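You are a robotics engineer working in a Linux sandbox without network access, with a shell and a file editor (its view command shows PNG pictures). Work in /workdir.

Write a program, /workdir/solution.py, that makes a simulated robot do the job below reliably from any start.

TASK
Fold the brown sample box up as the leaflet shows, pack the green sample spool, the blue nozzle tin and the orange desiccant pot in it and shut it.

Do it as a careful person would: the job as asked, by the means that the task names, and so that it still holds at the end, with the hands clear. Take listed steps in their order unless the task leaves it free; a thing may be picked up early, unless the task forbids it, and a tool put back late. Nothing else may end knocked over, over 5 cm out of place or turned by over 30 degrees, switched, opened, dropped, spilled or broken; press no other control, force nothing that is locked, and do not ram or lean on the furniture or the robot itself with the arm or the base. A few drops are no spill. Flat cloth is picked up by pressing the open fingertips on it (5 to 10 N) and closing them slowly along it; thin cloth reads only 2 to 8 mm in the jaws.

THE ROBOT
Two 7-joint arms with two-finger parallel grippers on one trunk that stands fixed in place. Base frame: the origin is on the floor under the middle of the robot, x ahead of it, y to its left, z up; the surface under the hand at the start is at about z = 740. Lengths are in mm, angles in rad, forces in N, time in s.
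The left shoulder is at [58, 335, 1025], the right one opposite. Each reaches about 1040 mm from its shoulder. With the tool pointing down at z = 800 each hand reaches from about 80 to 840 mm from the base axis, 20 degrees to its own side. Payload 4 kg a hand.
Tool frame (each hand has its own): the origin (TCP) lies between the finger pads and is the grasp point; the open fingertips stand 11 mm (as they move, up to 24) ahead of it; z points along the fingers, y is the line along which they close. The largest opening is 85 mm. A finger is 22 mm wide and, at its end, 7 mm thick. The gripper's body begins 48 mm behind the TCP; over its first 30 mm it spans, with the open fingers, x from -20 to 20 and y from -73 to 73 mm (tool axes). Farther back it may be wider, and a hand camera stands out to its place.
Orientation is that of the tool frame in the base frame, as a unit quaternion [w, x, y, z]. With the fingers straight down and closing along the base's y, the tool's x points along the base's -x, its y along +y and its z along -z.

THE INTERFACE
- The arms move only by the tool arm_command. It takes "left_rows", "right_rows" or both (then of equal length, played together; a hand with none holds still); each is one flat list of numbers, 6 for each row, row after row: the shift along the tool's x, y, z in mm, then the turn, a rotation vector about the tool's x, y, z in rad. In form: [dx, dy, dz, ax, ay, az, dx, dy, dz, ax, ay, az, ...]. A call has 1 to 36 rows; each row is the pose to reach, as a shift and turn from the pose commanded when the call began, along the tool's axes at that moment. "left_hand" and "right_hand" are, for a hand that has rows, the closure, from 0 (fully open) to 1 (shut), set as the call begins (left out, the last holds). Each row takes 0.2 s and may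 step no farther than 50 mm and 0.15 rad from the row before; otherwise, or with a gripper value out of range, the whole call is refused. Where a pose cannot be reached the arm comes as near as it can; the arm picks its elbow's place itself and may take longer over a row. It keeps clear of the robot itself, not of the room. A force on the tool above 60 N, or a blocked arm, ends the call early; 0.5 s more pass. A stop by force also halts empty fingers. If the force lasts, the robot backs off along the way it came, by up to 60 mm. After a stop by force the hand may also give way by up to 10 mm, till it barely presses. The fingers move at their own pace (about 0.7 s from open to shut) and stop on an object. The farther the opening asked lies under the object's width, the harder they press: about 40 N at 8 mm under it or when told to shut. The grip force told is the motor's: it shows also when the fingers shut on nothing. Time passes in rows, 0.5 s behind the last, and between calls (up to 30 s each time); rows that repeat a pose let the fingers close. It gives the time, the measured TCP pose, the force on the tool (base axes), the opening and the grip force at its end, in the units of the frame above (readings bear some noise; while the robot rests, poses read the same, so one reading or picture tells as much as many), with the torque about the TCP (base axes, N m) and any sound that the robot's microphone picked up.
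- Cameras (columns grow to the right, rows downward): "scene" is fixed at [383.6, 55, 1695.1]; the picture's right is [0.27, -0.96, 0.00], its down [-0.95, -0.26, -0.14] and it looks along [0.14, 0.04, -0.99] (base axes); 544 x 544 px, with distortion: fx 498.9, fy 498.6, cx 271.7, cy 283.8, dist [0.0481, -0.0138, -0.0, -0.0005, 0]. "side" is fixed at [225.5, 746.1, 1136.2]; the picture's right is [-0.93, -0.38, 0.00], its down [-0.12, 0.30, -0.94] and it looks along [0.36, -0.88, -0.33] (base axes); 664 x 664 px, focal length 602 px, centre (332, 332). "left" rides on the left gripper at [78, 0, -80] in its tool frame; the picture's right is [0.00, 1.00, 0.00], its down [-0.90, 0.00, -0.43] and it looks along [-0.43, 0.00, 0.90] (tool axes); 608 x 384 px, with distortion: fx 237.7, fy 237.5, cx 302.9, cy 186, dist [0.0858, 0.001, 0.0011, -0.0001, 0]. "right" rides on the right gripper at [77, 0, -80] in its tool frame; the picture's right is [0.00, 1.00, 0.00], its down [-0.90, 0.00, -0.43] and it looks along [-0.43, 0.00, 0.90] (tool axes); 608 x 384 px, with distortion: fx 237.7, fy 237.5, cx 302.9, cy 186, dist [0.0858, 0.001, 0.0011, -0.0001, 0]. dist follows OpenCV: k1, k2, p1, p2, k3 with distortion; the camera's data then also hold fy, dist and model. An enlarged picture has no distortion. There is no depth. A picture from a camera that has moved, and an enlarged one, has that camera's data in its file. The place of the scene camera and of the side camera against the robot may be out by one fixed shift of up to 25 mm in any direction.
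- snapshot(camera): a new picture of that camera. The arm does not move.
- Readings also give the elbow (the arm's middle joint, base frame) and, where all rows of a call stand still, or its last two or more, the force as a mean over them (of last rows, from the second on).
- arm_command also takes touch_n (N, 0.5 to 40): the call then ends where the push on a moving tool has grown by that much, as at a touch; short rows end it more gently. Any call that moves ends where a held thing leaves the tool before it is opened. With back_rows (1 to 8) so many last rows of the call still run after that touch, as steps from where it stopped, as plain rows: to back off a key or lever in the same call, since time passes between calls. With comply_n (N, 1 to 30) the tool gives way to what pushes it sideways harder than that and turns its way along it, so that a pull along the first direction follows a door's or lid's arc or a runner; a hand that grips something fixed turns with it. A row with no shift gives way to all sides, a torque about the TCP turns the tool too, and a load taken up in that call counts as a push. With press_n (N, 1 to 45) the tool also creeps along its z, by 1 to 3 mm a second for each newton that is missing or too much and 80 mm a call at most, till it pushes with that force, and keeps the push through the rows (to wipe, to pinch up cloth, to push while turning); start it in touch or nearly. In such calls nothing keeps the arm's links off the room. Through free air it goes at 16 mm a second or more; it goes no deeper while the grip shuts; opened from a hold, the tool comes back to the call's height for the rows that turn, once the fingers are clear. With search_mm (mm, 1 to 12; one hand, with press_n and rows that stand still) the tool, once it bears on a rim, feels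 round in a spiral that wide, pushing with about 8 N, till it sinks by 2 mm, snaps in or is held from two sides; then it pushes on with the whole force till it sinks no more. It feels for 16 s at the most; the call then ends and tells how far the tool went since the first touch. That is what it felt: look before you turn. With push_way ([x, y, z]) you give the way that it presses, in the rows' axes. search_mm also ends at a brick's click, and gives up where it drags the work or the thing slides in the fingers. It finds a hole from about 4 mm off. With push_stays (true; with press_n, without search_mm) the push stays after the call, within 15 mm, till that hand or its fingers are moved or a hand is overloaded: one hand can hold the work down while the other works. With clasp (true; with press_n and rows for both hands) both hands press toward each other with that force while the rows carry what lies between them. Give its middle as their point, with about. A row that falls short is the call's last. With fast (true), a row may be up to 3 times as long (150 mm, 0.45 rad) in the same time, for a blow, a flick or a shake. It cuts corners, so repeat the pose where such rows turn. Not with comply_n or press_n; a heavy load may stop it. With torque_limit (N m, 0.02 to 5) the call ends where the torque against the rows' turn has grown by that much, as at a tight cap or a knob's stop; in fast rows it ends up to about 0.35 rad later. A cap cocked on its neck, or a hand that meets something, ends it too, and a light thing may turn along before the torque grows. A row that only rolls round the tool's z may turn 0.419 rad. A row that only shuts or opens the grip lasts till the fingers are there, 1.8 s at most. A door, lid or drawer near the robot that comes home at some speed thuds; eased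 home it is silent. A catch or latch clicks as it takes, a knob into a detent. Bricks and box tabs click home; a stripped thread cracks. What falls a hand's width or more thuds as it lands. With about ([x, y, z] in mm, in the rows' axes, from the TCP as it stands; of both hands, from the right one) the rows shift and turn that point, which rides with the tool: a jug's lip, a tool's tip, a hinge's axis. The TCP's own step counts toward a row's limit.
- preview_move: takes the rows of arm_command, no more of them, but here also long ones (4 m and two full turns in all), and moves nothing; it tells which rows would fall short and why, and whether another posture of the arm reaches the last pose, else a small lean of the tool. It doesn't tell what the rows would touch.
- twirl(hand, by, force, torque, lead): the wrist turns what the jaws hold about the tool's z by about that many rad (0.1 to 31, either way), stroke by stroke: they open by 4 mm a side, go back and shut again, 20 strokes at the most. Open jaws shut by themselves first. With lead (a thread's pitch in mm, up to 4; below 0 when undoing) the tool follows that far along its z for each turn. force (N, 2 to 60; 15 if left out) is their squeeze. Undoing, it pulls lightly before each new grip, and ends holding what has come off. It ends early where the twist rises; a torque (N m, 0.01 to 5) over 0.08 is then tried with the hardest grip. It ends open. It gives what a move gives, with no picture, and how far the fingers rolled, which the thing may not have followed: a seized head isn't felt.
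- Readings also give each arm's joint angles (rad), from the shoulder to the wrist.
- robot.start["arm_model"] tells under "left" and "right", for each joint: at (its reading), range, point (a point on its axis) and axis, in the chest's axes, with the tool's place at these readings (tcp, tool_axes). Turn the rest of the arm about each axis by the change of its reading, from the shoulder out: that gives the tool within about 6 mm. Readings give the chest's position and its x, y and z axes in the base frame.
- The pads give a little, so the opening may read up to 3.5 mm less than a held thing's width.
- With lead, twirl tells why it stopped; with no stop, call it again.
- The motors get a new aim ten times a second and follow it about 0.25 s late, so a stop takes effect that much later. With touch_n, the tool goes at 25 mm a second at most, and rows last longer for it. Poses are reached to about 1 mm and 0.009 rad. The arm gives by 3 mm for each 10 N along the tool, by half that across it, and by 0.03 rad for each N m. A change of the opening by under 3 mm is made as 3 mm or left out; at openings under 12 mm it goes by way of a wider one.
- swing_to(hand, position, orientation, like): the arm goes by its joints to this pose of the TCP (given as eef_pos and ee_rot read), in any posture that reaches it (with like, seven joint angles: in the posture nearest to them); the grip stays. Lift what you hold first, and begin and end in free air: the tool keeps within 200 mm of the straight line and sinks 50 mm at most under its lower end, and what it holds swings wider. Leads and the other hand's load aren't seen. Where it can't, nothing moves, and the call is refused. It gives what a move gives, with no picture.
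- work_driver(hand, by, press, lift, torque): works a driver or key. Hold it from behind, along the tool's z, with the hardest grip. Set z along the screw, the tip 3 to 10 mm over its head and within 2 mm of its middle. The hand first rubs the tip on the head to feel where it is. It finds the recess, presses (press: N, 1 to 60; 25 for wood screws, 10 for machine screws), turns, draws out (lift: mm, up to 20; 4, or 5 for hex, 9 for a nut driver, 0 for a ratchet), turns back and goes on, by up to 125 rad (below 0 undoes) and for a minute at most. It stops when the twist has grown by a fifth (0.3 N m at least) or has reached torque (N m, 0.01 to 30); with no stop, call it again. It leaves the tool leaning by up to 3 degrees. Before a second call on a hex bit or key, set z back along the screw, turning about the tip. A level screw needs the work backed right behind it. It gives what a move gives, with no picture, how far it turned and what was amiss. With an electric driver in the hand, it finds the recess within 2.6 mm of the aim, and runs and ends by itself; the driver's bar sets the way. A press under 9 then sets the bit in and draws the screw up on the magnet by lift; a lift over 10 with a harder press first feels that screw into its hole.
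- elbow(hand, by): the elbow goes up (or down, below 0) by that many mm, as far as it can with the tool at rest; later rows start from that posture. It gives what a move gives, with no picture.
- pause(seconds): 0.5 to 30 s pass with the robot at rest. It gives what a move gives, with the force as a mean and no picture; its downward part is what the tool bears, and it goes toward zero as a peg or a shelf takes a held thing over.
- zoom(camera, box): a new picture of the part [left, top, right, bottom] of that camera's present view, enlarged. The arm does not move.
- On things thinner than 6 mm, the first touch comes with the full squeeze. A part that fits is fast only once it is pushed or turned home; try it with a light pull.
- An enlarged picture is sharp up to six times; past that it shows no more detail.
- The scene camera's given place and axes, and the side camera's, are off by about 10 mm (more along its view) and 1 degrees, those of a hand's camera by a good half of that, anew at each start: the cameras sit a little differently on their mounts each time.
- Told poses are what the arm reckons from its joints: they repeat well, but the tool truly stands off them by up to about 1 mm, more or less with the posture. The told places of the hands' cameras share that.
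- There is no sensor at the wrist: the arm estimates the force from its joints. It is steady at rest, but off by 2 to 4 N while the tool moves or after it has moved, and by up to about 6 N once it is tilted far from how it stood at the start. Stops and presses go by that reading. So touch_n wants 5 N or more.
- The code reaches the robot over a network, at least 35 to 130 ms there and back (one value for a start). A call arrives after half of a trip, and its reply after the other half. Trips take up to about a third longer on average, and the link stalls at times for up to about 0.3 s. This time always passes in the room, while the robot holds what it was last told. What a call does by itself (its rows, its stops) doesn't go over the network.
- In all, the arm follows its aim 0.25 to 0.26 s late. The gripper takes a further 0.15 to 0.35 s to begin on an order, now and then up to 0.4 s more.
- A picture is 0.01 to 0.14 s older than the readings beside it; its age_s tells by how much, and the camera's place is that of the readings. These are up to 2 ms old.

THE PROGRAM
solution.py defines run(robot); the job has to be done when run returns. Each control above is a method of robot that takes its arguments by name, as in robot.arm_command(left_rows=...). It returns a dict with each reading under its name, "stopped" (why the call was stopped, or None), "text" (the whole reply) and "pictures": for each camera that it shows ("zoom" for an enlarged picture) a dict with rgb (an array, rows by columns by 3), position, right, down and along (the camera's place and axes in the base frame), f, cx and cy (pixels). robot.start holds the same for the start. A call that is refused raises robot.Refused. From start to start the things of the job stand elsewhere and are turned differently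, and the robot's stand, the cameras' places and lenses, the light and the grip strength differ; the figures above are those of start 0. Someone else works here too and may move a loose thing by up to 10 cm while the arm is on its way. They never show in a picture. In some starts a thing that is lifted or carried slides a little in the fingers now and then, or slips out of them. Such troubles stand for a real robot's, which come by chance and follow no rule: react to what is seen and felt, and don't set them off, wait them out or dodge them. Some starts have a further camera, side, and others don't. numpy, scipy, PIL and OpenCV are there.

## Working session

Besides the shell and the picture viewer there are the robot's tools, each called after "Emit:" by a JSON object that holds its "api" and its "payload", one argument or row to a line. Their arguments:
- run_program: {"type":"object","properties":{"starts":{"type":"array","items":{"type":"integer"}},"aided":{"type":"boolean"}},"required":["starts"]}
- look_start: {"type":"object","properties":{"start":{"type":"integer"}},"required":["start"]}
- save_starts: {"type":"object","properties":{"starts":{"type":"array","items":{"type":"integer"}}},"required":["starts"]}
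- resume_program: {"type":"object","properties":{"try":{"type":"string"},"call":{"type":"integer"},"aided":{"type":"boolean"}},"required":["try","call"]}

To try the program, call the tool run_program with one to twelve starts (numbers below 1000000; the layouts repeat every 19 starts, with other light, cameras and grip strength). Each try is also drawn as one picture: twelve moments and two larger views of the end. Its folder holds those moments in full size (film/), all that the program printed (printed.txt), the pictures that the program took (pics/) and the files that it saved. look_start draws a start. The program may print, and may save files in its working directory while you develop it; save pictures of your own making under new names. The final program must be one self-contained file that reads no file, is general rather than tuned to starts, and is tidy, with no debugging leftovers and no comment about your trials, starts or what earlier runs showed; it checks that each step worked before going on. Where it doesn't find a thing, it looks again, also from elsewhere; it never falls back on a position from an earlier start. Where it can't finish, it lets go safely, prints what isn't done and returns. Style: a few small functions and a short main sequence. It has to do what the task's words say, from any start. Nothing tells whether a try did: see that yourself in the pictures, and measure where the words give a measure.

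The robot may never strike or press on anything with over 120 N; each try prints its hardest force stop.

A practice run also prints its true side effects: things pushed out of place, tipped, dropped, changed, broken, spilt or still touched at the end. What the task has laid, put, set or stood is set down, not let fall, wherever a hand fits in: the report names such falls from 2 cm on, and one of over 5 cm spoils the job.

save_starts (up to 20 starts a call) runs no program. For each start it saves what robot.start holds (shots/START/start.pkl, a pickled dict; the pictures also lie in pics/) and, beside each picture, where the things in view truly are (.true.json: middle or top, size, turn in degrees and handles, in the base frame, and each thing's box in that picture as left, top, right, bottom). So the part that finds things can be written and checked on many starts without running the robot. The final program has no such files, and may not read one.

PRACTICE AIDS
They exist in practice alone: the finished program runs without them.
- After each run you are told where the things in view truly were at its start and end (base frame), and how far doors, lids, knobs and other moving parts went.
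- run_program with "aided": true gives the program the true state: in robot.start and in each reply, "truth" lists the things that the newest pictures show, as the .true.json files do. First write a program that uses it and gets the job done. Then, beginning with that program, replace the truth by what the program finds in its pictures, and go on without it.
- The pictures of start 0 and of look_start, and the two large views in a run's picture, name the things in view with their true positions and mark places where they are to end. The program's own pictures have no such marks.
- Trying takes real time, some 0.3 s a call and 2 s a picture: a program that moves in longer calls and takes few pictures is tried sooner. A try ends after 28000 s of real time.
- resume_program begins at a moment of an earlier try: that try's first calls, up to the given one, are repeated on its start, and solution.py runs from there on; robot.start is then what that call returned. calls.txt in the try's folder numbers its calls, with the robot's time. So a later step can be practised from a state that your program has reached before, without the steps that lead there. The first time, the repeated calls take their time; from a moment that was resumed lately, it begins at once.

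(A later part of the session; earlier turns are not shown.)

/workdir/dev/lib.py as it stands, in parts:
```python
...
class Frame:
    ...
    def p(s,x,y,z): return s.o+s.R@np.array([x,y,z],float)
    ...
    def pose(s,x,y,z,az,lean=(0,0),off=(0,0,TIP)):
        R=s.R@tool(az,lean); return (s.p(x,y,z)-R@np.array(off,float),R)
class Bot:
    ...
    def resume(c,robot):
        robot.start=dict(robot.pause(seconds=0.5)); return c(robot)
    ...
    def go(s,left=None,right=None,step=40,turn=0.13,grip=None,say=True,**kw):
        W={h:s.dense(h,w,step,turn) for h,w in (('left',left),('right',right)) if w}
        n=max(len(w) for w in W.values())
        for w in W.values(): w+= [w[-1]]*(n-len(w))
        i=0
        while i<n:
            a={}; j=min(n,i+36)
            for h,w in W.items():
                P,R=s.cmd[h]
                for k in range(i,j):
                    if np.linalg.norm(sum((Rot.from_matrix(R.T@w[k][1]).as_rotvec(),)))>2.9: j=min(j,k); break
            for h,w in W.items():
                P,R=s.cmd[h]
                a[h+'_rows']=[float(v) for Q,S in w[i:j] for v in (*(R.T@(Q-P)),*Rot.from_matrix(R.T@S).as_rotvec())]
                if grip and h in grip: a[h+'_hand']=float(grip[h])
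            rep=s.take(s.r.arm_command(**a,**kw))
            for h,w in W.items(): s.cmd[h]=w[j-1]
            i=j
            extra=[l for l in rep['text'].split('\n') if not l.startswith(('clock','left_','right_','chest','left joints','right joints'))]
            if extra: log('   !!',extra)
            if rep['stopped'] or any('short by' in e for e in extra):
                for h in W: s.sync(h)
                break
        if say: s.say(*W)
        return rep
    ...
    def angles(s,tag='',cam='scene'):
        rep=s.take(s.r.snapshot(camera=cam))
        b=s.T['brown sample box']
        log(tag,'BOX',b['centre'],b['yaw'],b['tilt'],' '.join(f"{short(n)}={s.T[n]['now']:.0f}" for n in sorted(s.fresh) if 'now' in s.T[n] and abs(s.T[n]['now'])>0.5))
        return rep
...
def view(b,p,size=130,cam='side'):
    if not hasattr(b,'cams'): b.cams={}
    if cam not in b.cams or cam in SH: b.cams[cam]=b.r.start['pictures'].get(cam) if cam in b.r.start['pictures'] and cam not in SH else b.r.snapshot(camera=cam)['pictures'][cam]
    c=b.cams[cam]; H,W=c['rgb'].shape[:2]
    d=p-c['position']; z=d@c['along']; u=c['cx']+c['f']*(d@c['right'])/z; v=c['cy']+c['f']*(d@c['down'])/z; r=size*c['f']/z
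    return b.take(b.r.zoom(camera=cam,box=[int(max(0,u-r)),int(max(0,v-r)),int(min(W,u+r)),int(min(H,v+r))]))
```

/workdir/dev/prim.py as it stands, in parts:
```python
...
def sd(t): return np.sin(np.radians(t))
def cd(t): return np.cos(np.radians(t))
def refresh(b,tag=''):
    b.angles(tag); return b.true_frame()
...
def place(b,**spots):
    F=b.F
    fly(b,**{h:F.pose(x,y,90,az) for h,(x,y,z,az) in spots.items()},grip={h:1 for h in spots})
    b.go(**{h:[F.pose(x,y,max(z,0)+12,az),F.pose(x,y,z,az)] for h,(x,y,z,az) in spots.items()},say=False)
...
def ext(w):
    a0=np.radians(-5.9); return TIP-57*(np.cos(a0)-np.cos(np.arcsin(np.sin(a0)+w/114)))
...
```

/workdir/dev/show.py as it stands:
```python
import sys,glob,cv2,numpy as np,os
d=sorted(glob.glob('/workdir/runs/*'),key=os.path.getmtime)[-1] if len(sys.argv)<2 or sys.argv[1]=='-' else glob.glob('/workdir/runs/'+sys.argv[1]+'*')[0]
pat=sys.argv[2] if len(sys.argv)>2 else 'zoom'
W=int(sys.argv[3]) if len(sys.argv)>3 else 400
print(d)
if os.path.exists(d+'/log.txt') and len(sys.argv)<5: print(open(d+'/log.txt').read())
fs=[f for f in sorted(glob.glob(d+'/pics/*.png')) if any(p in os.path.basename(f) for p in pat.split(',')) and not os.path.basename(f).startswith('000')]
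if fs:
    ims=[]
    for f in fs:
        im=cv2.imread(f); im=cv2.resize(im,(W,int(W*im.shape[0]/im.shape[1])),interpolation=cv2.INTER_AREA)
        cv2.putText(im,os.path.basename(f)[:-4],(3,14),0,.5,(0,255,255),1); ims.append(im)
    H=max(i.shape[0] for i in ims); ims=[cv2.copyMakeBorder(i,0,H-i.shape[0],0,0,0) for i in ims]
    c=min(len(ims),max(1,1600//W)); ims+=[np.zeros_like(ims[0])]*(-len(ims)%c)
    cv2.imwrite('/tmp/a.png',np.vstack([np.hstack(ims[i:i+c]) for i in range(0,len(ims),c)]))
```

View /tmp/a.png

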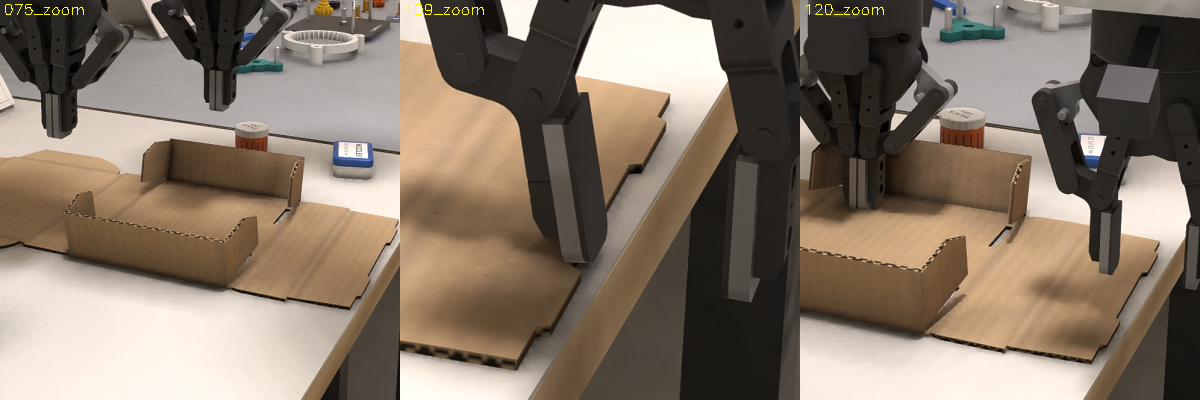

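```bash
cd /workdir; cat > solution.py <<'E'
import sys; sys.path.insert(0,'/workdir/dev')
from prim import *
def run(robot):
    b=Bot.resume(robot); F=refresh(b)
    X=-15; az=270
    def at(u,z): return F.pose(X,-69-u-11,z,az)
    place(b,left=(X,-69-91-11,-1,az),right=(62,40,-12,0))
    L=86
    b.go(left=[at(L-8,-1)]*2+[at((L-d)*cd(t),(L-d)*sd(t)-2) for t,d in ((4,8),(8,8),(14,7),(20,7),(30,6),(40,5),(50,4),(60,4))]); b.angles('first')
    view(b,F.p(0,-70,40),120)
    b.go(left=[at(L*cd(t)+4,L*sd(t)-3) for t in (50,40,30)]+[at(L+8,30),at(L+8,10)]); b.angles('out')
    b.go(left=[at(L*cd(t)-2,L*sd(t)-15) for t in np.linspace(20,90,8)]); b.angles('up')
    view(b,F.p(0,-70,40),120)
    def circ(t,r=30): return -3-r*sd(t)+1.5*cd(t), 44+r*cd(t)+1.5*sd(t)
    for t in (30,60,90,110):
        b.go(left=[at(*circ(t-15)),at(*circ(t))]); b.angles(f'over {t}')
    view(b,F.p(0,-70,40),120)
    robot.pause(seconds=6)
    b.go(left=[at(*circ(t)) for t in (90,60)]+[at(10,75),at(45,75),at(45,110)]); b.angles('out')
    view(b,F.p(0,-70,40),120)
E
```

```text
(no output)
```

Emit:
{"api": "resume_program", "payload": {
  "try": "012_start10",
  "call": 57,
  "aided": true
}}

```text
start 10: the program ran to its end; ended at 144 s after 26 calls; force stops 0; side effects: kit box is still touched; picture: runs/015_start10/film.png
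truly, at the start (base frame, mm): brown sample box middle [417.0, 4.0, 741.0], turned -88.0 degrees; green sample spool middle [490.0, 235.0, 752.0], turned 70.0 degrees; brown sample box inside top [419.0, 4.0, 743.0], turned -88.0 degrees; blue nozzle tin middle [339.0, -200.0, 750.0], turned 106.0 degrees; orange desiccant pot middle [449.0, -205.0, 754.0], turned -25.0 degrees; brown sample box left back ear middle [502.0, 119.0, 741.0], turned to 0.0 degrees (shut 90.0, open 0.0); brown sample box left lid wing middle [590.0, 112.0, 741.0], turned to 0.0 degrees (shut 90.0, open 0.0); brown sample box left side middle [413.0, 116.0, 741.0], turned to 0.0 degrees (shut 90.0, open 0.0); brown sample box right back ear middle [510.0, -105.0, 741.0], turned to 0.0 degrees (shut 90.0, open 0.0); brown sample box back wall middle [507.0, 7.0, 741.0], turned to -0.0 degrees (shut 90.0, open 0.0); brown sample box lid middle [591.0, 10.0, 741.0], turned to -0.0 degrees (shut 90.0, open 0.0); brown sample box right side middle [421.0, -108.0, 741.0], turned to 0.0 degrees (shut 90.0, open 0.0); brown sample box right lid wing middle [597.0, -92.0, 741.0], turned to 0.0 degrees (shut 90.0, open 0.0); brown sample box lid flap middle [671.0, 13.0, 741.0], turned to 0.0 degrees (shut 90.0, open 0.0); brown sample box right front ear middle [329.0, -111.0, 741.0], turned to -0.0 degrees (shut 90.0, open 0.0); brown sample box left front ear middle [322.0, 113.0, 741.0], turned to -0.0 degrees (shut 90.0, open 0.0)
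truly, at the end (base frame, mm): brown sample box middle [425.0, 7.0, 741.0], turned -89.0 degrees; green sample spool middle [490.0, 235.0, 752.0], turned 70.0 degrees; brown sample box inside top [427.0, 7.0, 743.0], turned -89.0 degrees; blue nozzle tin middle [339.0, -200.0, 750.0], turned 106.0 degrees; orange desiccant pot middle [449.0, -205.0, 754.0], turned -25.0 degrees; brown sample box right back ear middle [494.0, -65.0, 766.0], turned to 84.9 degrees (shut 90.0, open 0.0); brown sample box right side middle [427.0, -89.0, 762.0], turned to 77.4 degrees (shut 90.0, open 0.0); brown sample box back wall middle [515.0, 9.0, 741.0], turned to 0.3 degrees (shut 90.0, open 0.0); brown sample box right front ear middle [358.0, -66.0, 767.0], turned to 84.0 degrees (shut 90.0, open 0.0); brown sample box inner wall middle [288.0, 3.0, 742.0], turned to -0.5 degrees (shut 90.0, open 0.0); brown sample box wall top middle [311.0, 4.0, 742.0], turned to -0.5 degrees (shut 90.0, open 0.0); brown sample box left front ear middle [355.0, 76.0, 767.0], turned to 84.0 degrees (shut 90.0, open 0.0); brown sample box front wall middle [335.0, 4.0, 742.0], turned to 0.4 degrees (shut 90.0, open 0.0); brown sample box left back ear middle [491.0, 81.0, 766.0], turned to 84.9 degrees (shut 90.0, open 0.0); brown sample box right lid wing middle [604.0, -91.0, 742.0], turned to 0.0 degrees (shut 90.0, open 0.0); brown sample box lid middle [599.0, 11.0, 742.0], turned to -0.3 degrees (shut 90.0, open 0.0)
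truly, parts that move: brown sample box left back ear turns from 90 (shut) to 0 (open) degrees: 0 at the start, 0 to 84.9 on the way, 84.9 at the end; brown sample box left lid wing turns from 90 (shut) to 0 (open) degrees: 0 at the start, 0 to 0 on the way, 0 at the end; brown sample box left side turns from 90 (shut) to 0 (open) degrees: 0 at the start, 0 to 77.4 on the way, 77.4 at the end; brown sample box right back ear turns from 90 (shut) to 0 (open) degrees: 0 at the start, 0 to 84.9 on the way, 84.9 at the end; brown sample box back wall turns from 90 (shut) to 0 (open) degrees: -0 at the start, -0 to 0.3 on the way, 0.3 at the end; brown sample box lid turns from 90 (shut) to 0 (open) degrees: -0 at the start, -0.3 to -0 on the way, -0.3 at the end; brown sample box right side turns from 90 (shut) to 0 (open) degrees: 0 at the start, 0 to 77.4 on the way, 77.4 at the end; brown sample box right lid wing turns from 90 (shut) to 0 (open) degrees: 0 at the start, 0 to 0 on the way, 0 at the end
```

```bash
cd /workdir; python3 dev/show.py - zoom 320;  tail -1 $(ls -d runs/* | tail -1)/calls.txt
```

```text
/workdir/runs/015_start10
 BOX [419.0, 4.0, 741.0] -88.0 0 LBE=85 LFE=84 LS=77 RBE=85 RFE=84 RS=77
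   !! ['stops so far: 1', 'stopped in row 20 (right hand): the arm was blocked (hand on the other arm); the commanded pose is now the measured one']
  t119 l tip [-45.9 -42.7  90.6] err [0. 0. 0.] F [0.1 0.6 0.9] w 0.0
  t119 r tip [80.1 -7.9 93.3] err [0. 0. 0.] F [ 0.6 -0.8  1.9] w 0.0
   !! ['stops so far: 1']
   !! ['stops so far: 1']
  t126 l tip [ -18.4 -120.4   67. ] err [-3.   0.1 -2. ] F [1.  0.7 0.2] w 0.0
first BOX [425.0, 6.0, 741.0] -89.0 0 LBE=85 LFE=84 RBE=85 RFE=84 RS=77
   !! ['stops so far: 1']
  t128 l tip [ -19.7 -171.6    6.8] err [-4.2  2.  -3.2] F [-0.1  2.7  1.9] w 0.0
out BOX [425.0, 6.0, 741.0] -89.0 0 LBE=85 LFE=84 RBE=85 RFE=84 RS=77
   !! ['stops so far: 1']
  t130 l tip [-17.  -77.2  70. ] err [-1.6  0.3 -1. ] F [ 1.  -0.3  2. ] w 0.0
up BOX [425.0, 6.0, 741.0] -89.0 0 LBE=85 LFE=84 LS=77 RBE=85 RFE=84 RS=77
   !! ['stops so far: 1']
  t131 l tip [-16.9 -62.5  69.6] err [-1.4  0.3 -1.1] F [-0.1  1.6  1. ] w 0.0
over 30 BOX [425.0, 6.0, 741.0] -89.0 0 LBE=85 LFE=84 LS=77 RBE=85 RFE=84 RS=77
   !! ['stops so far: 1']
  t132 l tip [-16.7 -50.6  59.8] err [-1.2  0.7 -0.5] F [0.5 1.8 2.3] w 0.0
over 60 BOX [425.0, 6.0, 741.0] -89.0 0 LBE=85 LFE=84 LS=77 RBE=85 RFE=84 RS=77
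   !! ['stops so far: 1']
  t133 l tip [-16.5 -45.8  45.1] err [-1.1  0.7 -0.4] F [ 0.3  1.3 -0.4] w 0.0
over 90 BOX [425.0, 6.0, 741.0] -89.0 0 LBE=85 LFE=84 LS=77 RBE=85 RFE=84 RS=77
   !! ['stops so far: 1']
  t135 l tip [-16.7 -46.8  35. ] err [-1.3  1.  -0.1] F [0.1 0.5 0.8] w 0.0
over 110 BOX [425.0, 6.0, 741.0] -89.0 0 LBE=85 LFE=84 LS=77 RBE=85 RFE=84 RS=77
   !! ['stops so far: 1']
  t144 l tip [ -17.1 -123.9  108.3] err [-1.7  0.6 -1.7] F [-0.7  0.8  1.8] w 0.0
out BOX [425.0, 7.0, 741.0] -89.0 0 LBE=85 LFE=84 RBE=85 RFE=84 RS=77

83 144.2 s zoom
```

View /tmp/a.png

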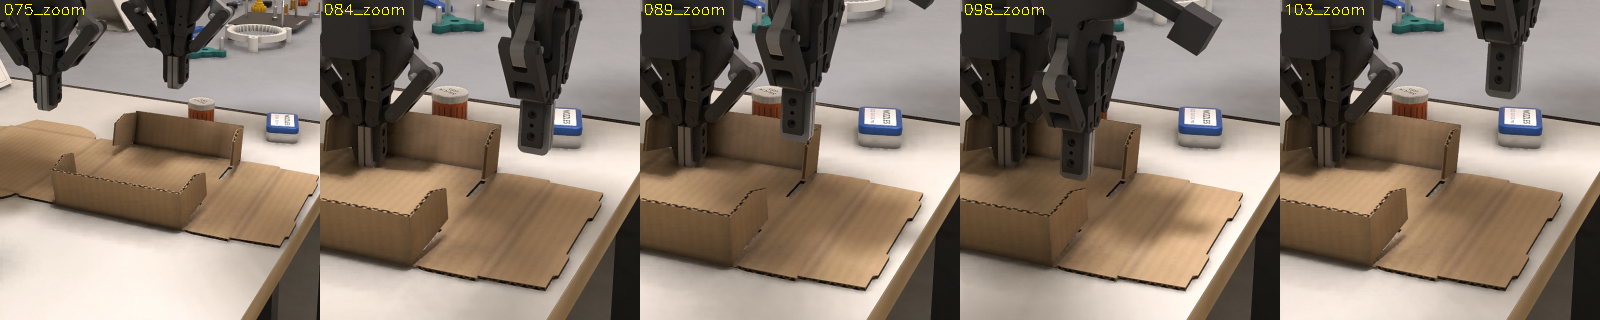

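```bash
cd /workdir; sed -i 's/X=-15; az=270/X=-20; az=90/; s/right=(62,40,-12,0)/right=(66,40,-12,0)/' solution.py; sed -i "s/'left joints','right joints'/'left joints','right joints','stops so far'/" dev/lib.py
```

```text
(no output)
```

Emit:
{"api": "resume_program", "payload": {
  "try": "012_start10",
  "call": 57,
  "aided": true
}}

```text
start 10: the program ran to its end; ended at 138 s after 26 calls; force stops 0; side effects: kit box is still touched; picture: runs/016_start10/film.png
truly, at the start (base frame, mm): brown sample box middle [417.0, 4.0, 741.0], turned -88.0 degrees; green sample spool middle [490.0, 235.0, 752.0], turned 70.0 degrees; brown sample box inside top [419.0, 4.0, 743.0], turned -88.0 degrees; blue nozzle tin middle [339.0, -200.0, 750.0], turned 106.0 degrees; orange desiccant pot middle [449.0, -205.0, 754.0], turned -25.0 degrees; brown sample box left back ear middle [502.0, 119.0, 741.0], turned to 0.0 degrees (shut 90.0, open 0.0); brown sample box left lid wing middle [590.0, 112.0, 741.0], turned to 0.0 degrees (shut 90.0, open 0.0); brown sample box left side middle [413.0, 116.0, 741.0], turned to 0.0 degrees (shut 90.0, open 0.0); brown sample box right back ear middle [510.0, -105.0, 741.0], turned to 0.0 degrees (shut 90.0, open 0.0); brown sample box back wall middle [507.0, 7.0, 741.0], turned to -0.0 degrees (shut 90.0, open 0.0); brown sample box lid middle [591.0, 10.0, 741.0], turned to -0.0 degrees (shut 90.0, open 0.0); brown sample box right side middle [421.0, -108.0, 741.0], turned to 0.0 degrees (shut 90.0, open 0.0); brown sample box right lid wing middle [597.0, -92.0, 741.0], turned to 0.0 degrees (shut 90.0, open 0.0); brown sample box lid flap middle [671.0, 13.0, 741.0], turned to 0.0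 degrees (shut 90.0, open 0.0); brown sample box right front ear middle [329.0, -111.0, 741.0], turned to -0.0 degrees (shut 90.0, open 0.0); brown sample box left front ear middle [322.0, 113.0, 741.0], turned to -0.0 degrees (shut 90.0, open 0.0)
truly, at the end (base frame, mm): brown sample box middle [424.0, 6.0, 741.0], turned -88.0 degrees; green sample spool middle [490.0, 235.0, 752.0], turned 70.0 degrees; brown sample box inside top [426.0, 6.0, 743.0], turned -88.0 degrees; blue nozzle tin middle [339.0, -200.0, 750.0], turned 106.0 degrees; orange desiccant pot middle [449.0, -205.0, 754.0], turned -25.0 degrees; brown sample box right back ear middle [494.0, -65.0, 766.0], turned to 84.9 degrees (shut 90.0, open 0.0); brown sample box right side middle [426.0, -90.0, 762.0], turned to 77.4 degrees (shut 90.0, open 0.0); brown sample box back wall middle [514.0, 9.0, 741.0], turned to 0.4 degrees (shut 90.0, open 0.0); brown sample box right front ear middle [357.0, -66.0, 767.0], turned to 84.0 degrees (shut 90.0, open 0.0); brown sample box inner wall middle [287.0, 3.0, 742.0], turned to -0.1 degrees (shut 90.0, open 0.0); brown sample box wall top middle [310.0, 3.0, 742.0], turned to -0.1 degrees (shut 90.0, open 0.0); brown sample box left front ear middle [354.0, 76.0, 767.0], turned to 84.0 degrees (shut 90.0, open 0.0); brown sample box front wall middle [334.0, 4.0, 742.0], turned to 0.1 degrees (shut 90.0, open 0.0); brown sample box left back ear middle [490.0, 81.0, 766.0], turned to 84.9 degrees (shut 90.0, open 0.0); brown sample box right lid wing middle [603.0, -91.0, 742.0], turned to 0.0 degrees (shut 90.0, open 0.0); brown sample box lid middle [598.0, 11.0, 742.0], turned to -0.3 degrees (shut 90.0, open 0.0)
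truly, parts that move: brown sample box left back ear turns from 90 (shut) to 0 (open) degrees: 0 at the start, 0 to 84.9 on the way, 84.9 at the end; brown sample box left lid wing turns from 90 (shut) to 0 (open) degrees: 0 at the start, 0 to 0 on the way, 0 at the end; brown sample box left side turns from 90 (shut) to 0 (open) degrees: 0 at the start, 0 to 77.4 on the way, 77.4 at the end; brown sample box right back ear turns from 90 (shut) to 0 (open) degrees: 0 at the start, 0 to 84.9 on the way, 84.9 at the end; brown sample box back wall turns from 90 (shut) to 0 (open) degrees: -0 at the start, -0 to 0.4 on the way, 0.4 at the end; brown sample box lid turns from 90 (shut) to 0 (open) degrees: -0 at the start, -0.3 to -0 on the way, -0.3 at the end; brown sample box right side turns from 90 (shut) to 0 (open) degrees: 0 at the start, 0 to 77.4 on the way, 77.4 at the end; brown sample box right lid wing turns from 90 (shut) to 0 (open) degrees: 0 at the start, 0 to 0 on the way, 0 at the end
```

```bash
cd /workdir; python3 dev/show.py - zoom 320;  tail -1 $(ls -d runs/* | tail -1)/calls.txt
```

```text
/workdir/runs/016_start10
 BOX [419.0, 4.0, 741.0] -88.0 0 LBE=85 LFE=84 LS=77 RBE=85 RFE=84 RS=77
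  t116 l tip [ -19.7 -171.    91.2] err [0.2 0.2 1.2] F [-0.4  0.3  0.8] w 0.0
  t116 r tip [66.3 39.6 89.9] err [ 0.3 -0.4 -0.1] F [-1.3  0.9  0.9] w 0.0
  t120 l tip [ -19.  -121.1   70.6] err [0.9 0.1 1.6] F [-0.2  0.9  1.3] w 0.0
first BOX [424.0, 6.0, 741.0] -89.0 0 LBE=85 LFE=84 RBE=85 RFE=84 RS=77
  t122 l tip [ -18.9 -174.2   10.5] err [ 1.1 -0.1  0.5] F [0.8 0.9 1.7] w 0.0
out BOX [424.0, 6.0, 741.0] -89.0 0 LBE=85 LFE=84 RBE=85 RFE=84 RS=77
  t125 l tip [-19.4 -77.6  71.7] err [0.6 0.6 0.7] F [0.3 0.4 2.8] w 0.0
up BOX [424.0, 6.0, 741.0] -89.0 0 LBE=85 LFE=84 LS=77 RBE=85 RFE=84 RS=77
  t126 l tip [-19.5 -63.4  72.2] err [0.5 0.1 1.5] F [0.6 1.3 2.1] w 0.0
over 30 BOX [424.0, 6.0, 741.0] -89.0 0 LBE=85 LFE=84 LS=77 RBE=85 RFE=84 RS=77
  t127 l tip [-20.1 -51.5  61.5] err [-0.1  0.4  1.2] F [0.4 0.3 1.2] w 0.0
over 60 BOX [424.0, 6.0, 741.0] -88.0 0 LBE=85 LFE=84 LS=77 RBE=85 RFE=84 RS=77
  t128 l tip [-19.6 -47.   46. ] err [0.3 0.2 0.5] F [0.5 0.3 1.9] w 0.0
over 90 BOX [424.0, 6.0, 741.0] -88.0 0 LBE=85 LFE=84 LS=77 RBE=85 RFE=84 RS=77
  t129 l tip [-19.9 -48.   36. ] err [0.1 0.4 0.9] F [-0.2  1.   1.6] w 0.0
over 110 BOX [424.0, 6.0, 741.0] -88.0 0 LBE=85 LFE=84 LS=77 RBE=85 RFE=84 RS=77
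  t138 l tip [ -19.2 -124.9  111.7] err [0.7 0.3 1.7] F [-0.1  0.3  0.4] w 0.0
out BOX [424.0, 6.0, 741.0] -88.0 0 LBE=85 LFE=84 RBE=85 RFE=84 RS=77

83 138.4 s zoom
```

View /tmp/a.png

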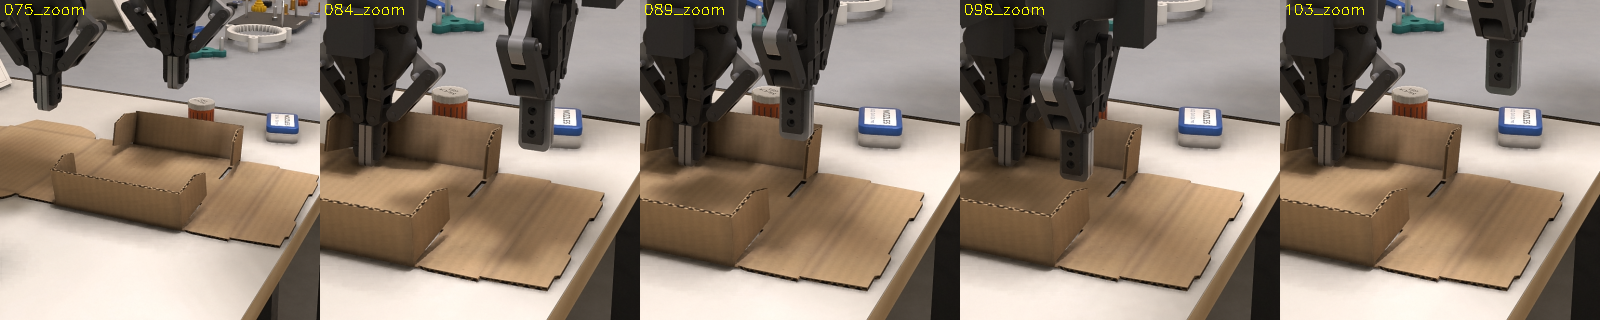

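```bash
cd /workdir; echo ------; cat dev/lib.py; echo ------; cat dev/prim.py; echo ------; cat solution.py; ls runs
```

```text
------
import numpy as np, cv2, json, pickle
from scipy.spatial.transform import Rotation as Rot, Slerp
np.set_printoptions(precision=1, suppress=True, linewidth=200)
_log=None
def log(*a):
    global _log
    if _log is None: _log=open('log.txt','a')
    print(*a,file=_log,flush=True)
TIP=24.0
def rot_of(q): return Rot.from_quat([q[1],q[2],q[3],q[0]]).as_matrix()
def rz(a): return Rot.from_euler('z',a,degrees=True).as_matrix()
def tool(az, lean=(0,0)):
    """tool pointing down, camera side toward azimuth az (deg); body leaned toward lean (deg vector)"""
    R=rz(az)@np.diag([1.,-1,-1])
    return Rot.from_rotvec(np.radians([-lean[1],lean[0],0])).as_matrix()@R
class Frame:
    def __init__(s,x,y,yaw,z=740.): s.o=np.array([x,y,z],float); s.yaw=yaw; s.R=rz(yaw)
    def p(s,x,y,z): return s.o+s.R@np.array([x,y,z],float)
    def inv(s,p): return s.R.T@(np.asarray(p,float)-s.o)
    def pose(s,x,y,z,az,lean=(0,0),off=(0,0,TIP)):
        R=s.R@tool(az,lean); return (s.p(x,y,z)-R@np.array(off,float),R)
class Bot:
    def __init__(s,robot):
        s.r=robot; s.last=robot.start; s.cmd={}; s.T={}; s.F=None
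        s.sync('left'); s.sync('right'); s.take(robot.start)
    @classmethod
    def resume(c,robot):
        robot.start=dict(robot.pause(seconds=0.5)); return c(robot)
    def take(s,rep):
        if 'left_eef_pos' in rep: s.last=rep
        for t in rep.get('truth',[]) or []: s.T[t['name'].replace('brown sample box ','')]=t
        s.fresh={t['name'].replace('brown sample box ','') for t in rep.get('truth',[]) or []}
        return rep
    def meas(s,h): return np.array(s.last[h+'_eef_pos'],float), rot_of(s.last[h+'_ee_rot'])
    def force(s,h): return np.array(s.last[h+'_contact_force'],float)
    def sync(s,h): s.cmd[h]=s.meas(h)
    def dense(s,h,way,step,turn):
        out=[]; P,R=s.cmd[h]
        for Q,S in way:
            rv=Rot.from_matrix(R.T@S).as_rotvec()
            n=max(1,int(np.ceil(max(np.linalg.norm(Q-P)/step,np.linalg.norm(rv)/turn)-1e-6)))
            out+=[(P+(Q-P)*k/n,R@Rot.from_rotvec(rv*k/n).as_matrix()) for k in range(1,n+1)]
            P,R=Q,S
        return out
    def go(s,left=None,right=None,step=40,turn=0.13,grip=None,say=True,**kw):
        W={h:s.dense(h,w,step,turn) for h,w in (('left',left),('right',right)) if w}
        n=max(len(w) for w in W.values())
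        for w in W.values(): w+= [w[-1]]*(n-len(w))
        i=0
        while i<n:
            a={}; j=min(n,i+36)
            for h,w in W.items():
                P,R=s.cmd[h]
                for k in range(i,j):
                    if np.linalg.norm(sum((Rot.from_matrix(R.T@w[k][1]).as_rotvec(),)))>2.9: j=min(j,k); break
            for h,w in W.items():
                P,R=s.cmd[h]
                a[h+'_rows']=[float(v) for Q,S in w[i:j] for v in (*(R.T@(Q-P)),*Rot.from_matrix(R.T@S).as_rotvec())]
                if grip and h in grip: a[h+'_hand']=float(grip[h])
            rep=s.take(s.r.arm_command(**a,**kw))
            for h,w in W.items(): s.cmd[h]=w[j-1]
            i=j
            extra=[l for l in rep['text'].split('\n') if not l.startswith(('clock','left_','right_','chest','left joints','right joints','stops so far'))]
            if extra: log('   !!',extra)
            if rep['stopped'] or any('short by' in e for e in extra):
                for h in W: s.sync(h)
                break
        if say: s.say(*W)
        return rep
    def one(s,h,way,grip=None,**kw): return s.go(**{h:way},grip=None if grip is None else {h:grip},**kw)
    def say(s,*hs):
        for h in hs:
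            P,R=s.meas(h); F=s.F
            if F: log(f"  t{s.last['clock']:.0f} {h[0]} tip",F.inv(P+R[:,2]*TIP),'err',F.R.T@(P-s.cmd[h][0]),'F',F.R.T@s.force(h),'w',s.last[h+'_gripper_width'])
    def angles(s,tag='',cam='scene'):
        rep=s.take(s.r.snapshot(camera=cam))
        b=s.T['brown sample box']
        log(tag,'BOX',b['centre'],b['yaw'],b['tilt'],' '.join(f"{short(n)}={s.T[n]['now']:.0f}" for n in sorted(s.fresh) if 'now' in s.T[n] and abs(s.T[n]['now'])>0.5))
        return rep
    def true_frame(s):
        b=s.T['brown sample box']; yaw=b['yaw']
        if 'left side' in s.T and 'right side' in s.T and {'left side','right side'}<=s.fresh:
            d=np.array(s.T['right side']['pivot'])-np.array(s.T['left side']['pivot']); y2=np.degrees(np.arctan2(d[1],d[0]))
            yaw=yaw+np.clip((y2-yaw+180)%360-180,-.5,.5)*.5
        s.F=Frame(b['centre'][0],b['centre'][1],yaw); return s.F
def short(n): return {'lid':'lid','lid flap':'flap','front wall':'fw','wall top':'top','inner wall':'iw','back wall':'bw'}.get(n,''.join(w[0] for w in n.split()).upper())

SH={'left':np.array([58.,335,1025]),'right':np.array([58.,-335,1025])}
def split(R):
    """R = lean * tool(az): returns az (deg), lean rotvec"""
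    z=R[:,2]; ax=np.cross([0,0,-1.],z); n=np.linalg.norm(ax)
    rv=ax/n*np.arctan2(n,-z[2]) if n>1e-9 else np.zeros(3)
    x=Rot.from_rotvec(-rv).as_matrix()@R[:,0]
    return np.degrees(np.arctan2(x[1],x[0])),rv
def wrap(a): return (a+180)%360-180
def fore_az(h,P,R):
    w=P-R[:,2]*309-SH[h]
    return np.degrees(np.arctan2(w[1],w[0]))+(-20 if h=='left' else 20)
def flight(b,h,pose):
    P,R=b.cmd[h]; Q,S=pose
    a0,l0=split(R); a1,l1=split(S)
    j7=np.degrees(b.last[h+'_joint angles'][6])*(-1 if h=='left' else 1)
    f0=fore_az(h,P,R); a0=f0+j7+wrap(a0-f0-j7)
    f1=fore_az(h,Q,S); a1=f1+wrap(a1-f1)
    n=int(max(1,np.ceil(max(np.linalg.norm(Q-P)/45,(abs(np.radians(a1-a0))+np.linalg.norm(l1-l0))/.14))))
    return [(P+(Q-P)*t,Rot.from_rotvec(l0+(l1-l0)*t).as_matrix()@tool(a0+(a1-a0)*t)) for t in np.arange(1,n+1)/n]
def fly(b,grip=None,**poses):
    return b.go(**{h:flight(b,h,p) for h,p in poses.items()},step=49,turn=.149,grip=grip)
def view(b,p,size=130,cam='side'):
    if not hasattr(b,'cams'): b.cams={}
    if cam not in b.cams or cam in SH: b.cams[cam]=b.r.start['pictures'].get(cam) if cam in b.r.start['pictures'] and cam not in SH else b.r.snapshot(camera=cam)['pictures'][cam]
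    c=b.cams[cam]; H,W=c['rgb'].shape[:2]
    d=p-c['position']; z=d@c['along']; u=c['cx']+c['f']*(d@c['right'])/z; v=c['cy']+c['f']*(d@c['down'])/z; r=size*c['f']/z
    return b.take(b.r.zoom(camera=cam,box=[int(max(0,u-r)),int(max(0,v-r)),int(min(W,u+r)),int(min(H,v+r))]))
------
from lib import *
def sd(t): return np.sin(np.radians(t))
def cd(t): return np.cos(np.radians(t))
def refresh(b,tag=''):
    b.angles(tag); return b.true_frame()
def lift_clear(b,*hs,z=90):
    w={}
    for h in hs:
        P,R=b.cmd[h]; w[h]=[(P+[0,0,max(0,740+z+TIP-P[2])],R)]
    b.go(**w,say=False)
def place(b,**spots):
    F=b.F
    fly(b,**{h:F.pose(x,y,90,az) for h,(x,y,z,az) in spots.items()},grip={h:1 for h in spots})
    b.go(**{h:[F.pose(x,y,max(z,0)+12,az),F.pose(x,y,z,az)] for h,(x,y,z,az) in spots.items()},say=False)
class Hinge:
    def __init__(s,x,y,out,L): s.p=np.array([x,y],float); s.out=out; s.n=np.array([cd(out),sd(out)]); s.L=L
    def xy(s,u): return s.p+s.n*(u+11)
def fold(b,h,H,az,T,m=9,hold=6):
    F=b.F; L=H.L
    def at(u,z): return F.pose(*H.xy(u),z,az)
    def arc(t):
        if t<90: return at(L*cd(t)-2,max(0,L*sd(t)-m))
        return at((L-m)*cd(t+6)+1.5*sd(t),1.5+(L-m)*sd(t+6)-1.5*cd(t))
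    b.go(**{h:[at(L-2,-1),at(L-8,-1),at(L-8,-1),at(L-8,4),at(L-8.5,8)]+[at(L-8.5,8)]*8}); b.angles('prime')
    b.go(**{h:[at(L+2,8),at(L+2,-1)]},say=False); b.angles('set')
    b.go(**{h:[at(L-7,-1),at(L-7,-1)]+[at((L-d)*cd(t),(L-d)*sd(t)-3) for t,d in ((10,7),(20,7),(30,6),(40,5),(50,4),(60,4))]}); b.angles('first')
    b.go(**{h:[at(L*.8,L*.7),at(L+3,L*.4),at(L+3,3)]+[arc(t) for t in np.linspace(20,T,12)]}); b.angles('in')
    b.r.pause(seconds=hold)
    b.go(**{h:[arc(t) for t in np.linspace(T,60,5)]+[at(L,L-m),at(L,70)]},say=False); b.angles('out')
def ear(b,h,sx,sy,az,T=150,r=33,hold=6):
    F=b.F
    def at(t):
        d=np.array([-sx*sd(t),sy*cd(t)]); n=np.array([sx*cd(t),sy*sd(t)])
        p=np.array([sx*93,sy*65.7])+r*d+n*(1.5+11*abs(n[0])+12*abs(n[1]))
        return p
    p=at(0)+[sx*14,0]
    b.go(**{h:[F.pose(*p,70,az),F.pose(*p,7,az)]+[F.pose(*at(t),7,az) for t in np.linspace(0,T,12)]}); b.angles('in')
    b.r.pause(seconds=hold)
    b.go(**{h:[F.pose(*at(t),7,az) for t in np.linspace(T,75,5)]+[F.pose(*at(75),70,az)]},say=False); b.angles('out')
def ext(w):
    a0=np.radians(-5.9); return TIP-57*(np.cos(a0)-np.cos(np.arcsin(np.sin(a0)+w/114)))
def closure(w): return 1-w/85.
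------
import sys; sys.path.insert(0,'/workdir/dev')
from prim import *
def run(robot):
    b=Bot.resume(robot); F=refresh(b)
    X=-20; az=90
    def at(u,z): return F.pose(X,-69-u-11,z,az)
    place(b,left=(X,-69-91-11,-1,az),right=(66,40,-12,0))
    L=86
    b.go(left=[at(L-8,-1)]*2+[at((L-d)*cd(t),(L-d)*sd(t)-2) for t,d in ((4,8),(8,8),(14,7),(20,7),(30,6),(40,5),(50,4),(60,4))]); b.angles('first')
    view(b,F.p(0,-70,40),120)
    b.go(left=[at(L*cd(t)+4,L*sd(t)-3) for t in (50,40,30)]+[at(L+8,30),at(L+8,10)]); b.angles('out')
    b.go(left=[at(L*cd(t)-2,L*sd(t)-15) for t in np.linspace(20,90,8)]); b.angles('up')
    view(b,F.p(0,-70,40),120)
    def circ(t,r=30): return -3-r*sd(t)+1.5*cd(t), 44+r*cd(t)+1.5*sd(t)
    for t in (30,60,90,110):
        b.go(left=[at(*circ(t-15)),at(*circ(t))]); b.angles(f'over {t}')
    view(b,F.p(0,-70,40),120)
    robot.pause(seconds=6)
    b.go(left=[at(*circ(t)) for t in (90,60)]+[at(10,75),at(45,75),at(45,110)]); b.angles('out')
    view(b,F.p(0,-70,40),120)
002_start0
003_start14
004_start0
005_start14
006_start6
007_start6
008_start6
009_start6
010_start6
011_start6
012_start10
013_start10
014_start10
015_start10
016_start10
```

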